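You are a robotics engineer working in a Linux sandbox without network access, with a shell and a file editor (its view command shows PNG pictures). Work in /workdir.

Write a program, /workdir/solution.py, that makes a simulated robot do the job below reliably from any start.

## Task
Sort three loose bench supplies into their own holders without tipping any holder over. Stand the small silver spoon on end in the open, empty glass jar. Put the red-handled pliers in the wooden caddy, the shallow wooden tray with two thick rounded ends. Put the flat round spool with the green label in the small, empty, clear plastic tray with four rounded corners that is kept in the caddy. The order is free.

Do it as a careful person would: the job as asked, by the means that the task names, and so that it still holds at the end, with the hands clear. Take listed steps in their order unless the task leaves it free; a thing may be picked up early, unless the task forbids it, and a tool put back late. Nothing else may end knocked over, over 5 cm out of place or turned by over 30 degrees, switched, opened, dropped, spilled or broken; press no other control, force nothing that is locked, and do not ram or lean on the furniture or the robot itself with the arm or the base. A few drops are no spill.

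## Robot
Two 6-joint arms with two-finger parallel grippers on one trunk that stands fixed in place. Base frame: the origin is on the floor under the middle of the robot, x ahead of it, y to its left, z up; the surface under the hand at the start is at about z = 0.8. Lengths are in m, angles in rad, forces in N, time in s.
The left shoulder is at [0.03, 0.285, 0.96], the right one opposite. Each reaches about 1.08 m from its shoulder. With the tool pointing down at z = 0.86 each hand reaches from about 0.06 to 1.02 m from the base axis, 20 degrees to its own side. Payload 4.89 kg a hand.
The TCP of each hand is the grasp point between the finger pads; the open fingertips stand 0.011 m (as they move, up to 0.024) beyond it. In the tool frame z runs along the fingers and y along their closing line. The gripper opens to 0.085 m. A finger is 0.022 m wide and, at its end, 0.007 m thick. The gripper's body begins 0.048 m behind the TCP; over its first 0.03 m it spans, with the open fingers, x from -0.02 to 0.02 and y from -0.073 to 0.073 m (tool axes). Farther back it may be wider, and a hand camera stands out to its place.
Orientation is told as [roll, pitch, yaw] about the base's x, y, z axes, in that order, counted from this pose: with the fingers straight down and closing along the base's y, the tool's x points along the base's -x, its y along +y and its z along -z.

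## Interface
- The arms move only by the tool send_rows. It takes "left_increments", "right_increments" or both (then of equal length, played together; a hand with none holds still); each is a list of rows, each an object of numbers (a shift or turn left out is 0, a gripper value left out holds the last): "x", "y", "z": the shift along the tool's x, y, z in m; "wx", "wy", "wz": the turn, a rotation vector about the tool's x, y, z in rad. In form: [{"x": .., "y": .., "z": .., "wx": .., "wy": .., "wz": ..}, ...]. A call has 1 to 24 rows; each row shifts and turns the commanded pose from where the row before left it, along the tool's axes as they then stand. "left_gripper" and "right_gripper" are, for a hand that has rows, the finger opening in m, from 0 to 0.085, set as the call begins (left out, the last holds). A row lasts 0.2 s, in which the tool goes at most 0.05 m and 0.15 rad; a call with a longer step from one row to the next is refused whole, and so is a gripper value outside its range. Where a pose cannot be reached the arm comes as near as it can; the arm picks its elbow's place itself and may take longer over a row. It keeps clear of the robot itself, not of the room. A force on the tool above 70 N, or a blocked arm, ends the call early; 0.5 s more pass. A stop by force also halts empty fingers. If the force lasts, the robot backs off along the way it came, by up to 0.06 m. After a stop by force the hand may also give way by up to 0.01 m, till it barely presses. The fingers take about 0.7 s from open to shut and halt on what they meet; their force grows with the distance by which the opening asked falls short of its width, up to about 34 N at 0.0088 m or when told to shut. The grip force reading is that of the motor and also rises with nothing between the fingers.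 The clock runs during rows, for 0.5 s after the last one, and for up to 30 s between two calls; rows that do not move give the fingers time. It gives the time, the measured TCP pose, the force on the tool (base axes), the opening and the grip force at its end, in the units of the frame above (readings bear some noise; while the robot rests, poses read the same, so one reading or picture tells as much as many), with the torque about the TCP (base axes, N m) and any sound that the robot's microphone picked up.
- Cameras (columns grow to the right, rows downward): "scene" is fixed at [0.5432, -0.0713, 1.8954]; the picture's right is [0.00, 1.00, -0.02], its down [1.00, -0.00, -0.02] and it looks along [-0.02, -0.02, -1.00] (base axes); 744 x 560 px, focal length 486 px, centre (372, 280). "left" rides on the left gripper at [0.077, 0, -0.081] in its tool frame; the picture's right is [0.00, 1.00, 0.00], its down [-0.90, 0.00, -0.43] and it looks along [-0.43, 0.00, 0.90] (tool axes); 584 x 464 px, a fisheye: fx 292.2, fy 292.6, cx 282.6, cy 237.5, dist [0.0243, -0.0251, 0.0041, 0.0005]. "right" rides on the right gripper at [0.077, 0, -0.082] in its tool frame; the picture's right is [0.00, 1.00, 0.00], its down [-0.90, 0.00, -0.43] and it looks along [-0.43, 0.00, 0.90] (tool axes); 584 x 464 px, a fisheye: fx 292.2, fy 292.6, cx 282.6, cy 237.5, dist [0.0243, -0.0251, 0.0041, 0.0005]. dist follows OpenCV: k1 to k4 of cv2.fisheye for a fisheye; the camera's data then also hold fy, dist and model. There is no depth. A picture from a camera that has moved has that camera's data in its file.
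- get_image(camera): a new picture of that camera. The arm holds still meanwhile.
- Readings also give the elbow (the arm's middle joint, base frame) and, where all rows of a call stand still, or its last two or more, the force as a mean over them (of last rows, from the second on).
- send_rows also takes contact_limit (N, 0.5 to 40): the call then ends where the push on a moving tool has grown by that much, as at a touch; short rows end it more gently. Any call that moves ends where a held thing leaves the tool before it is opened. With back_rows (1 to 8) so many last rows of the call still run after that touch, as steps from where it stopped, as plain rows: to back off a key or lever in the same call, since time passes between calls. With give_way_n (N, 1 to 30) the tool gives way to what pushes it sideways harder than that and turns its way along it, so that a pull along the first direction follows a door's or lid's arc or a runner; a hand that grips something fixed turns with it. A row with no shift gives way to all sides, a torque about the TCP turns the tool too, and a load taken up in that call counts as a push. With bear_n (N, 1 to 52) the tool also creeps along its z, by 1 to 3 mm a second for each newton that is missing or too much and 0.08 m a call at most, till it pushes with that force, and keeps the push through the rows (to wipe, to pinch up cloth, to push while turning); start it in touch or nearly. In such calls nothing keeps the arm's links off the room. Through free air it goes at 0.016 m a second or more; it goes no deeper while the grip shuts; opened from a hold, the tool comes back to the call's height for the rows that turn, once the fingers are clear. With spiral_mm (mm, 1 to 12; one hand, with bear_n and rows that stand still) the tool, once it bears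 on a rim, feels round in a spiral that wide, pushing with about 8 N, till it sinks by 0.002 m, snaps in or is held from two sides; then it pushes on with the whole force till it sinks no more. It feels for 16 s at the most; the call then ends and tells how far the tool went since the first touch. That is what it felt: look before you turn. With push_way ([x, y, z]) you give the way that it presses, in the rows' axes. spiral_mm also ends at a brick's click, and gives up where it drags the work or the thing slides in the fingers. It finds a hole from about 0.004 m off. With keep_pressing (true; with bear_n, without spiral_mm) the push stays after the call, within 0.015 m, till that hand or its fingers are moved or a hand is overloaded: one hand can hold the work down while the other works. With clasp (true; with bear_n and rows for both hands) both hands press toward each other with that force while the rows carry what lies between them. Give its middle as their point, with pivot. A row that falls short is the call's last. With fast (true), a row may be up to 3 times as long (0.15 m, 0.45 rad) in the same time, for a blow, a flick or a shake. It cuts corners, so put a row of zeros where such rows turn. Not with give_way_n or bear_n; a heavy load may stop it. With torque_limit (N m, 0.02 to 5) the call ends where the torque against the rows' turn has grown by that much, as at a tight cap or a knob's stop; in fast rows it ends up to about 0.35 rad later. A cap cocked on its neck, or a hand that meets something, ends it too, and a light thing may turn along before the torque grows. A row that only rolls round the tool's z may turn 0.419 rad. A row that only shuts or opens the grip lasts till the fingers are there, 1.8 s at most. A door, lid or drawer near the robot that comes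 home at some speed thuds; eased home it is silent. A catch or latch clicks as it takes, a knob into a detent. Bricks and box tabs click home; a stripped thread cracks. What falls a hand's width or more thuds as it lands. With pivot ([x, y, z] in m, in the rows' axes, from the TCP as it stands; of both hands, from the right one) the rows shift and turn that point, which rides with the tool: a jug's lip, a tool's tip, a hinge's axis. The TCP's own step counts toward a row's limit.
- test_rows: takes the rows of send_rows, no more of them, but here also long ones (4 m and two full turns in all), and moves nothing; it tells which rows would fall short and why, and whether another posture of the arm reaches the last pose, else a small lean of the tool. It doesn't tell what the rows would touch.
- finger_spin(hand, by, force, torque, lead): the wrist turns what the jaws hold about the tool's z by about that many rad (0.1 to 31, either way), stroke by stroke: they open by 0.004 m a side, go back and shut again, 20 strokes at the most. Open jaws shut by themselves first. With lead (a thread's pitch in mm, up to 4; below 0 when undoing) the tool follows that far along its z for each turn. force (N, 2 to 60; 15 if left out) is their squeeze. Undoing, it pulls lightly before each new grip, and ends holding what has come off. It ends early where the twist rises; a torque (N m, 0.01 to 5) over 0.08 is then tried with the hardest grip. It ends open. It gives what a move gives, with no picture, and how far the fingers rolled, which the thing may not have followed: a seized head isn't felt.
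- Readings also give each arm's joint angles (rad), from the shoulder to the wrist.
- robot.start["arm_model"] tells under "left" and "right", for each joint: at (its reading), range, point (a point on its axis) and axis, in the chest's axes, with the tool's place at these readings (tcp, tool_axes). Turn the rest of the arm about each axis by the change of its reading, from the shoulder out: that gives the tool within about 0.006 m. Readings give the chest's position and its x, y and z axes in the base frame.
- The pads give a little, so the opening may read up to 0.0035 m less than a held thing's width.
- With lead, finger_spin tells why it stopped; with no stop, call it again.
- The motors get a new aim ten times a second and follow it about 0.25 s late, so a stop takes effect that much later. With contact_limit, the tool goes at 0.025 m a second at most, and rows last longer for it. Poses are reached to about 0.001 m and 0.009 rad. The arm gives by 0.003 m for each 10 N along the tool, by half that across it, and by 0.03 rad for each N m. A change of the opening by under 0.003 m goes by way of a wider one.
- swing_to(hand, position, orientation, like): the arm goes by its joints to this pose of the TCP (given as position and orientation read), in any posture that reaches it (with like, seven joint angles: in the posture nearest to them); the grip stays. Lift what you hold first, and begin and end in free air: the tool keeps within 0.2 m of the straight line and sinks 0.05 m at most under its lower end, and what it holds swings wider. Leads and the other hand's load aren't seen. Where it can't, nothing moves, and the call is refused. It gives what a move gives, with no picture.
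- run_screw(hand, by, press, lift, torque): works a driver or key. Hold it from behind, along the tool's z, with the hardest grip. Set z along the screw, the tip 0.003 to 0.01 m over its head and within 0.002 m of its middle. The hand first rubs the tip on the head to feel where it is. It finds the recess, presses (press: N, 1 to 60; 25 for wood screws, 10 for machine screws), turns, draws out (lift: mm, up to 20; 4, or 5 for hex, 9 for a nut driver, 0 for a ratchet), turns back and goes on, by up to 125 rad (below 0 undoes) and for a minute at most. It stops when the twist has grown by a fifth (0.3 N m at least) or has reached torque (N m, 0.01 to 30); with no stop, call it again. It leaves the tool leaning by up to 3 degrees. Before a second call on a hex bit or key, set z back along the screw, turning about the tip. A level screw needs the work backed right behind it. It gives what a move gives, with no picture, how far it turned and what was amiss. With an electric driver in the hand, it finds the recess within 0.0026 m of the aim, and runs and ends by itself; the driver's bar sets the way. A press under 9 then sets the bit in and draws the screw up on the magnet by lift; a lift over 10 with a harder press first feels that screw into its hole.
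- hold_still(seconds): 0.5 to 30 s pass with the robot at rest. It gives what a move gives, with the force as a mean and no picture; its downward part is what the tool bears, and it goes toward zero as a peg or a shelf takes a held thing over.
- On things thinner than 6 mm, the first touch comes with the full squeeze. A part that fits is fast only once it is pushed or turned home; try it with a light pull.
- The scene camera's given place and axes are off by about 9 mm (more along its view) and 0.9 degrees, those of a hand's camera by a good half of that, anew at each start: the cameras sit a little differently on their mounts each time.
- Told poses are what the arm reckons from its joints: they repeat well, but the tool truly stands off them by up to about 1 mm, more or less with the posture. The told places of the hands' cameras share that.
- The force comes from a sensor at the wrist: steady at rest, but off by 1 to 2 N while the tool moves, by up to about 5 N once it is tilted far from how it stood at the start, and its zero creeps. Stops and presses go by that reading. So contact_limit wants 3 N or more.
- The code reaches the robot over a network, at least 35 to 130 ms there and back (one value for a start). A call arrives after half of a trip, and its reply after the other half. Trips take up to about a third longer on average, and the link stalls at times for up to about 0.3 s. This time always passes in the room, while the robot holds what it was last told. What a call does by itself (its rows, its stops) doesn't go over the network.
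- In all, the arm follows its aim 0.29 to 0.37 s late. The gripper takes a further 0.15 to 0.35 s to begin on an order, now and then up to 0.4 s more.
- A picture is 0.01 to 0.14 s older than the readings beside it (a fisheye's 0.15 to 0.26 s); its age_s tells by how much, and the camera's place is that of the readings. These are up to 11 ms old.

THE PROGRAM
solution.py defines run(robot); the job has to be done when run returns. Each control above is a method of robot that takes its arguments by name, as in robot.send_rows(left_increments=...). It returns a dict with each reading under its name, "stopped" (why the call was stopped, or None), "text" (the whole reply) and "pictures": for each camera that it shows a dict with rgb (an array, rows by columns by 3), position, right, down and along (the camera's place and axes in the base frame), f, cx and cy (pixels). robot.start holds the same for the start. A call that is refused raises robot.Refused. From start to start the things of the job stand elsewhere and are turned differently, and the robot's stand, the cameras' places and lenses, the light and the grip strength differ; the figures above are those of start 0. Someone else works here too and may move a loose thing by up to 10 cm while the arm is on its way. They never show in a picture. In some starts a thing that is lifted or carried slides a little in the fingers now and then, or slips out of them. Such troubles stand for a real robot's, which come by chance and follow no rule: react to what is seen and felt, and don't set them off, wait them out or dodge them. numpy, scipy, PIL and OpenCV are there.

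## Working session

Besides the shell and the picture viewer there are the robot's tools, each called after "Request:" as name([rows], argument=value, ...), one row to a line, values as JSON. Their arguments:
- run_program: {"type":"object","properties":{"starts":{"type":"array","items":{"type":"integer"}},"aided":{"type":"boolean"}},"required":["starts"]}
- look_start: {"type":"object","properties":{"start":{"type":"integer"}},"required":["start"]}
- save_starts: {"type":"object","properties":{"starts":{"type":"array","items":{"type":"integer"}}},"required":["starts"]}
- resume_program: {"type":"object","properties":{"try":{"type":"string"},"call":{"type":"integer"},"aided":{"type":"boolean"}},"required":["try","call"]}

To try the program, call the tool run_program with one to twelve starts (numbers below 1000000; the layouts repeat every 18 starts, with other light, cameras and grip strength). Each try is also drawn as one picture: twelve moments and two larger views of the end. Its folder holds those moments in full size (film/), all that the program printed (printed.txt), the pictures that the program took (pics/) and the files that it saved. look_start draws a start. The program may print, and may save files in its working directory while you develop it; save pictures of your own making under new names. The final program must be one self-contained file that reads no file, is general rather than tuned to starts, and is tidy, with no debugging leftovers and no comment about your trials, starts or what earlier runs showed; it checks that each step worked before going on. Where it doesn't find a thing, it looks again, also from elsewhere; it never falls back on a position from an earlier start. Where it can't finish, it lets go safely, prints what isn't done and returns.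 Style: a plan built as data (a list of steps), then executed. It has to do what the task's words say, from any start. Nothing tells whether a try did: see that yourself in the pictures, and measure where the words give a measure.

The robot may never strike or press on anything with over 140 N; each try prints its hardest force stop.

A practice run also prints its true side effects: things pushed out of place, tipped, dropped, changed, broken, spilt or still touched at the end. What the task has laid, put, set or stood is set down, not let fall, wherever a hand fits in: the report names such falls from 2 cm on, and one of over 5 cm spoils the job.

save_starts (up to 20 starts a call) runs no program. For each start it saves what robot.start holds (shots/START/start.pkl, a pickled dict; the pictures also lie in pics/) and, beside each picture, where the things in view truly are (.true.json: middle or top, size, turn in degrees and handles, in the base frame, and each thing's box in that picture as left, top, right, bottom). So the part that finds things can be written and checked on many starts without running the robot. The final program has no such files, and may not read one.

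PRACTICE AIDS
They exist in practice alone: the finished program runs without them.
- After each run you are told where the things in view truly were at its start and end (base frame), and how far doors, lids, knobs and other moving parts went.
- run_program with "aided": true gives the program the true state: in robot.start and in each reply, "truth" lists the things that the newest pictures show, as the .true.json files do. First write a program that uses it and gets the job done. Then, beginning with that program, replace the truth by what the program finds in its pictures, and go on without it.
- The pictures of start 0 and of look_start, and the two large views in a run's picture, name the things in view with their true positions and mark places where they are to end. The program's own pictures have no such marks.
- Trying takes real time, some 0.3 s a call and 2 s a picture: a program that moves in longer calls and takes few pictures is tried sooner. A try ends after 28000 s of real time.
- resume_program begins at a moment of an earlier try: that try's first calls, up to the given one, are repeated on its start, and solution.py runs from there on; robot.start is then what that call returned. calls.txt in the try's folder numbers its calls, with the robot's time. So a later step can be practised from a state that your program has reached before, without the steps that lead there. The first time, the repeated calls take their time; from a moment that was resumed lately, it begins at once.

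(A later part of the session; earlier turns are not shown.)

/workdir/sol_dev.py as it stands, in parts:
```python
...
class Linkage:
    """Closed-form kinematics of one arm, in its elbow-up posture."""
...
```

View /tmp/m.png

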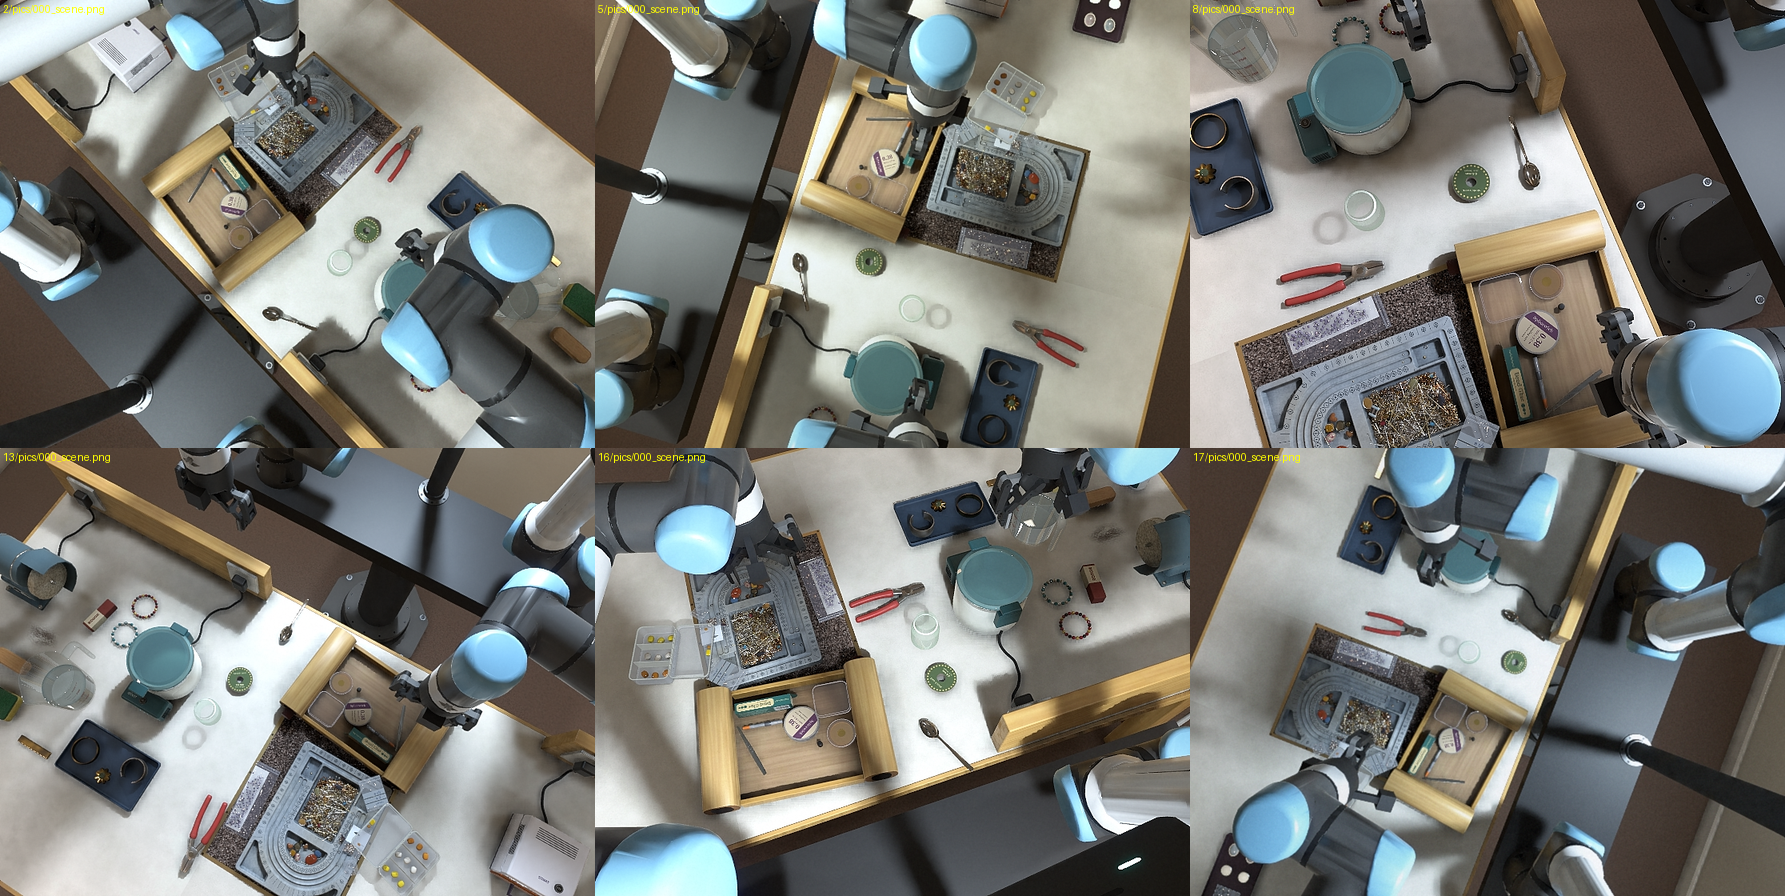

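```bash
cd /workdir && cat src/60_things.py && python - <<'E'
import pickle,numpy as np,sol_dev as S
d=pickle.load(open('shots/0/start.pkl','rb')); L=S.Linkage(d,'right'); print(vars(L)); print(d['arm_model']['right']['range']); print([k for k in d])
E
```

```text
# ---------------------------------------------------------------- the things (lengths in mm)
# A thing's frame lies in the surface that it rests on; x runs toward the bowl or the jaws.

Thing = collections.namedtuple("Thing", "name rough fine cell turns least rest")


def rounded_box(x, y, radius, z):
    corners = [np.array([sx * (x - radius), sy * (y - radius), 0]) for sx, sy in ((1, 1), (-1, 1), (-1, -1), (1, -1))]
    path = [corner + p for k, corner in enumerate(corners) for p in circle(radius, z)[28 * k:28 * k + 29]]
    return path + path[:1]


def both(path):
    return path, mirrored(path)


BOWL = [(47.5 + 23.5 * np.cos(a), 14.2 * np.sin(a) * (1 - 0.08 * np.cos(a)), 10.5) for a in np.linspace(-2.8, 2.8, 40)]
STEM = [(-67, 0, 2), (-45, 0, 3), (0, 0, 11), (19, 0, 13)]
GRIP = [(-82, 14.5, 9), (-45, 14.5, 9), (-20, 12.5, 9), (0, 9.5, 9), (10, 7, 9), (17, 7.5, 9), (18, 19, 9),
        (10, 22.5, 9), (-15, 24.7, 9), (-45, 26.5, 9), (-82, 25.5, 9), (-82, 14.5, 9)]
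JAWS = [(30, -13, 8), (35, -12, 8), (70, -12, 8), (87, -6, 8), (87, 6, 8), (70, 12, 8), (35, 12, 8), (30, 13, 8)]
HOLLOW = [(47.5 + 14 * np.cos(a), 7 * np.sin(a), 8) for a in np.linspace(0, 2 * np.pi, 20)]
HALO = [(-80, 0, 0), (-76, -14, 0), (10, -14, 0), (28, -24, 0), (60, -25, 0), (82, -10, 0), (82, 0, 0)]
NECK = [(-68, -4.2, 2), (-45, -4, 3), (0, -2.4, 11), (19, -2, 13)]

SPOOL = Thing("spool",
              rough=cue(greener, 6, circle(31, 12), 24) + cue(greener, 5, circle(9, 12)[::-1], 8, 0.4),
              fine=crossed(light, 3, circle(28.3, 12), 28, along=1) + cue(greener, 2, circle(32, 12), 28, 0.7),
              cell=0.002, turns=[0], least=0.3, rest=0.0)
PLIERS = Thing("pliers",
               rough=[c for side in both(GRIP) for c in cue(redder, 4, side, 24)] + crossed(edge, 3, JAWS, 14),
               fine=[c for side in both(GRIP) for c in cue(redder, 2, side, 40)] + crossed(edge, 2, JAWS, 30),
               cell=0.002, turns=rad(np.arange(0, 360, 5)), least=0.3, rest=0.0)
SPOON = Thing("spoon",
              rough=crossed(edge, 2, BOWL, 24, 2) + crossed(stripe, 6, STEM, 16, 0.7)
              + crossed(busy, 3, HOLLOW, 8, 0.5, 1) + crossed(busy, 3, HALO + mirrored(HALO), 24, -0.6, 1),
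              fine=crossed(edge, 1.3, BOWL, 40, 2) + crossed(stripe, 5.5, STEM, 24, 0.4)
              + [c for side in both(NECK) for c in crossed(edge, 1.2, side, 16, 0.3)] + cue(other_hue, 8, BOWL, 16, -0.4)
              + crossed(busy, 3, HOLLOW, 16, 0.5, 1) + crossed(busy, 2.5, HALO + mirrored(HALO), 40, -0.6, 1),
              cell=0.0018, turns=rad(np.arange(0, 360, 5)), least=0.2, rest=0.0)
JAR = Thing("jar",
            rough=crossed(faint_stripe, 3, circle(23.7, 62), 24) + cue(tinted, 3, circle(29.5, 6), 24, 0.5)
            + cue(tinted, 3, circle(29.5, 48), 24, 0.5),
            fine=crossed(faint_stripe, 2.5, circle(23.7, 62), 48) + cue(tinted, 2, circle(29.5, 6), 36, 0.5)
            + cue(tinted, 2, circle(29.5, 48), 36, 0.5),
            cell=0.0015, turns=[0], least=0.15, rest=0.0)
TRAY = Thing("tray",
             rough=crossed(light, 3, rounded_box(35.3, 34.3, 11, 13), 48),
             fine=crossed(light, 2, rounded_box(35.3, 34.3, 11, 13), 80),
             cell=0.001, turns=rad(np.arange(0, 180, 4)), least=0.1, rest=0.005)
CADDY_CUES = [c for s in (1, -1) for c in
              cue(yellower, 5, [(185 * s, -110 * s, 30), (185 * s, 110 * s, 30)], 14)
              + cue(yellower, 4, [(115 * s, 115 * s, 35), (-115 * s, 115 * s, 35)], 14)
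              + crossed(edge, 3, [(121 * s, -95 * s, 30), (121 * s, 95 * s, 30)], 14, 0.6)
              + crossed(edge, 2.5, [(115 * s, 105 * s, 35), (-115 * s, 105 * s, 35)], 14)]
CADDY = Thing("caddy", rough=CADDY_CUES, fine=CADDY_CUES,
              cell=0.003, turns=rad(np.arange(0, 180, 2)), least=0.2, rest=0.0)


def nearest(views, position, count):
    """The views that show a place best."""
    around = position + np.array([circle(0.035, 0.01)[::14]])
    shares = [(view.sample(around)[1] * view.worth(around)).mean() for view in views]
    return [views[k] for k in np.argsort(shares)[::-1][:count] if shares[k] > 0]


def candidates(thing, views, low, high):
    """Poses in a region that a thing may have, with their ratings, the best first."""
    found = []
    for pose in scan(thing.rough, views, Grid(low, high, thing.cell), BENCH + thing.rest, thing.turns, 4):
        near = nearest(views, pose[:3, 3], 4)
        found.append(fit(thing.fine, near, pose, [0.002, 0.002, 0, 0, 0, 0.1 if thing is SPOOL else 0.04]))
    return sorted(found, key=lambda pair: -pair[1])
{'foot': array([ 0.0599, -0.4201,  0.96  ]), 'offset': np.float64(0.13397616), 'upper': np.float64(0.42499225995293316), 'fore': np.float64(0.3920286453749897), 'knuckle': np.float64(0.10001347439988383), 'tool': np.float64(0.24208000986197645), 'twist_limit': 2.9443300000000003}
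[[-2.96706, 2.96706], [-1.65806, 1.95477], [0.0, 0.0], [0.03491, 2.86234], [-1.15192, 4.76475], [-2.96706, 2.96706], [-3.05433, 3.05433]]
['stopped', 'text', 'clock', 'left_position', 'left_orientation', 'left_contact_force', 'left_wrist_torque', 'left_width', 'left_grip_force', 'left_joint angles', 'left_elbow', 'right_position', 'right_orientation', 'right_contact_force', 'right_wrist_torque', 'right_width', 'right_grip_force', 'right_joint angles', 'right_elbow', 'chest position', 'chest axes', 'pictures', 'arm_model']
```

```bash
cd /workdir && ls runs/003_start0; cut -c1-230 runs/003_start0/printed.txt | head -70
```

```text
calls.txt
film
film.png
pics
printed.txt
solution.py
move  12 p [0.3998 0.5997 1.2004] err [-0.2 -0.3  0.4] [-0.004 -0.002 -0.   ] w 0.0853 gf 0.1 F [0.2 0.4 0. ] None t 3.1 q [-0.845 -0.297  1.672  1.375  1.567 -0.845] []
move  7 p [ 0.7501 -0.1297  1.0011] err [0.1 0.3 1.1] [0. 0. 0.] w 0.0652 gf 0.1 F [-0.1  0.  -0.1] None t 6.1 q [0.218 0.627 1.1   1.726 1.571 0.218] []
move  5 p [ 0.7499 -0.1304  0.8344] err [-0.1 -0.4 -0.6] [0. 0. 0.] w 0.0652 gf 0.1 F [0.2 0.  0.7] None t 8.7 q [0.216 0.763 1.316 2.079 1.571 0.216] []
move  1 p [ 0.7499 -0.1304  0.8353] err [-0.1 -0.4  0.3] [0. 0. 0.] w 0.0652 gf 0.1 F [-0.2 -0.3  0.8] None t 9.6 q [0.216 0.763 1.316 2.077 1.571 0.216] []
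move touch 12 p [ 0.75   -0.1304  0.8179] err [ 0.  -0.4 17.9] [0. 0. 0.] w 0.0652 gf 0.1 F [0.2 0.3 1. ] stopped in row 8 (right hand): the force on the tool changed by as much as was asked; the commanded pose now lies on the row
clock: 11.8
left_position: [0.4001, 0.5995, 1.2001]
left_orientation: [0.0, 0.0, 0.0]
left_contact_force: [-0.2, 0.0, -0.2]
left_wrist_torque: [-0.02, -0.03, 0.0]
left_width: 0.0853
left_grip_force: 0.0
left_joint angles: [-0.841, -0.297, 0.0, 1.674, 1.377, 1.571, -0.841]
left_elbow: [-0.018, 0.323, 1.3662]
right_position: [0.75, -0.1304, 0.8179]
right_orientation: [0.0, 0.0, 0.0]
right_contact_force: [0.2, 0.3, 1.0]
right_wrist_torque: [-0.04, 0.07, 0.02]
right_width: 0.0652
right_grip_force: 0.1
right_joint angles: [0.216, 0.784, 0.0, 1.326, 2.108, 1.571, 0.216]
right_elbow: [0.3509, -0.348, 1.2609]
right joints allow a turn about the tool's z of: [2.793, -3.142]
chest position: [-0.0001, -0.0001, 0.96]
chest axes: [[1.0, 0.0, 0.0], [0.0, 1.0, 0.0], [0.0, 0.0, 1.0]]
stopped in row 8 (right hand): the force on the tool changed by as much as was asked; the commanded pose now lies on the row's line, as far along as the tool got
tip 0.01800360598518056 0.017899999999999916
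move  1 p [ 0.7499 -0.1301  0.8503] err [-0.1 -0.1  0.3] [ 0.002 -0.004  0.   ] w 0.0083 gf 0.0 F [0.4 0.4 0.1] None t 13.4 q [0.218 0.744 1.307 2.054 1.571 0.218] []
move  1 p [ 0.7499 -0.13    0.8345] err [-0.1  0.  -0.5] [ 0.002  0.005 -0.   ] w 0.0083 gf 0.0 F [-0.2  0.  -0.1] None t 14.3 q [0.216 0.764 1.311 2.07  1.569 0.218] []
move  1 p [ 0.7508 -0.13    0.8356] err [0.8 0.  0.6] [-0.008 -0.003 -0.   ] w 0.0083 gf 0.1 F [ 0.1 -0.3  0.1] None t 15.2 q [0.22  0.764 1.312 2.077 1.58  0.222] []
move touch 12 p [ 0.7497 -0.13    0.8245] err [-0.3  0.  24.5] [ 0.    -0.003  0.   ] w 0.0083 gf 0.0 F [0.  0.6 0.4] stopped in row 6 (right hand): the force on the tool changed by as much as was asked; the commanded pose now lie
clock: 17.1
left_position: [0.4002, 0.5995, 1.2001]
left_orientation: [0.0, 0.0, 0.0]
left_contact_force: [0.2, 0.3, 0.3]
left_wrist_torque: [-0.09, 0.01, 0.0]
left_width: 0.0853
left_grip_force: 0.1
left_joint angles: [-0.841, -0.297, 0.0, 1.674, 1.377, 1.571, -0.841]
left_elbow: [-0.018, 0.323, 1.3662]
right_position: [0.7497, -0.13, 0.8245]
right_orientation: [0.0, -0.003, 0.0]
right_contact_force: [0.0, 0.6, 0.4]
right_wrist_torque: [-0.1, -0.01, 0.02]
right_width: 0.0083
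right_grip_force: 0.0
right_joint angles: [0.218, 0.773, 0.0, 1.325, 2.101, 1.571, 0.218]
right_elbow: [0.349, -0.349, 1.2641]
right joints allow a turn about the tool's z of: [2.793, -3.142]
chest position: [-0.0001, -0.0001, 0.96]
chest axes: [[1.0, 0.0, 0.0], [0.0, 1.0, 0.0], [0.0, 0.0, 1.0]]
stopped in row 6 (right hand): the force on the tool changed by as much as was asked; the commanded pose now lies on the row's line, as far along as the tool got
tip 0.025102912946401316 0.024499999999999966
move  5 p [ 0.7504 -0.1298  1.0002] err [0.4 0.2 0.2] [0.001 0.    0.   ] w 0.0853 gf 0.1 F [ 0.2  0.4 -0.7] None t 18.8 q [0.218 0.627 1.101 1.73  1.569 0.218] []
move  13 p [ 0.4475 -0.1398  1.0008] err [0.5 0.2 0.8] [0. 0. 0.] w 0.0853 gf 0.1 F [0.2 0.2 0.1] None t 22.1 q [ 0.342 -0.016  1.957  1.941  1.571 -1.229] []
move  4 p [ 0.4461 -0.1397  0.8496] err [-0.9  0.3 -0.4] [-0.     0.002  0.001] w 0.0853 gf 0.1 F [0.6 0.2 0.8] None t 23.7 q [ 0.344  0.209  2.171  2.379  1.571 -1.229] []
move  3 p [ 0.4478 -0.1399  0.8247] err [0.8 0.1 0.7] [0. 0. 0.] w 0.0853 gf 0.1 F [0.4 0.7 0.4] None t 25.0 q [ 0.342  0.265  2.192  2.456  1.571 -1.23 ] []
grip 0.0 -> 0.0637 33.4 [ 0.4479 -0.1399  0.8249] [-0.3  0.2  3. ] None 27.1 []
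move  4 p [ 0.4467 -0.1399  0.8995] err [-0.3  0.1 -0.5] [0. 0. 0.] w 0.0637 gf 33.7 F [ 0.5  0.7 -0.1] None t 28.8 q [ 0.342  0.115  2.117  2.231  1.571 -1.229] []
move  20 p [0.5743 0.0377 0.8991] err [ 1.3 -0.3 -0.9] [-0.005 -0.001 -0.001] w 0.0637 gf 33.4 F [ 0.5  1.1 -0.3] None t 33.6 q [0.534 0.562 1.482 2.042 1.576 1.443] []
move  5 p [0.572  0.0376 0.8552] err [-1.  -0.4  0.2] [ 0.004 -0.002 -0.001] w 0.0637 gf 33.9 F [ 0.2  0.  -0.1] None t 35.5 q [0.532 0.607 1.534 2.147 1.569 1.442] []
move  1 p [0.573  0.0375 0.8554] err [ 0.  -0.5  0.4] [ 0.004  0.007 -0.001] w 0.0637 gf 33.9 F [0.6 0.3 0.1] None t 36.5 q [0.531 0.611 1.525 2.133 1.564 1.438] []
move  1 p [0.5728 0.0389 0.8544] err [-0.2  0.9 -0.6] [-0.005 -0.002 -0.001] w 0.0637 gf 33.4 F [ 0.1  0.2 -0.2] None t 37.4 q [0.536 0.614 1.525 2.138 1.576 1.445] []
move seat 18 p [0.5732 0.0388 0.8365] err [ 0.2  0.8 16.5] [-0.005 -0.002 -0.001] w 0.0637 gf 33.9 F [0.4 0.6 1. ] stopped in row 12 (right hand): the force on the tool changed by as much as was asked; the commanded pose now lies 
move  1 p [0.5732 0.0389 0.8386] err [0.  0.1 0.1] [ 0.003  0.007 -0.001] w 0.0637 gf 33.9 F [0.3 0.4 0.2] None t 41.7 q [0.531 0.635 1.536 2.166 1.564 1.44 ] []
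grip 0.07 -> 0.0709 0.2 [0.5732 0.0389 0.8387] [0.1 0.4 0. ] None 43.5 []
move  5 p [0.5725 0.0378 0.9198] err [-0.5 -0.2 -0.2] [ 0.003 -0.001  0.007] w 0.0709 gf 0.1 F [ 0.1  0.5 -0.2] None t 45.3 q [0.532 0.536 1.466 2.005 1.569 1.433] []
{'name': 'stretch cord spool', 'centre': [0.573, 0.038, 0.812], 'size': [0.065, 0.065, 0.012], 'yaw': -65.0, 'tilt': 0, 'foot_top_z': [0.806, 0.818]} {'name': 'clear spool tray', 'centre': [0.572, 0.037, 0.812], 'size': [0.073, 0.
[ 0.87345413 -0.19763173  0.808     ]
move  9 p [ 0.7988 -0.1896  1.0012] err [-1.2  0.4  1.2] [-0.004 -0.002 -0.004] w 0.0756 gf 0.1 F [ 0.   0.8 -0.3] None t 48.8 q [0.141 0.606 1.189 1.967 1.613 0.211] []
```

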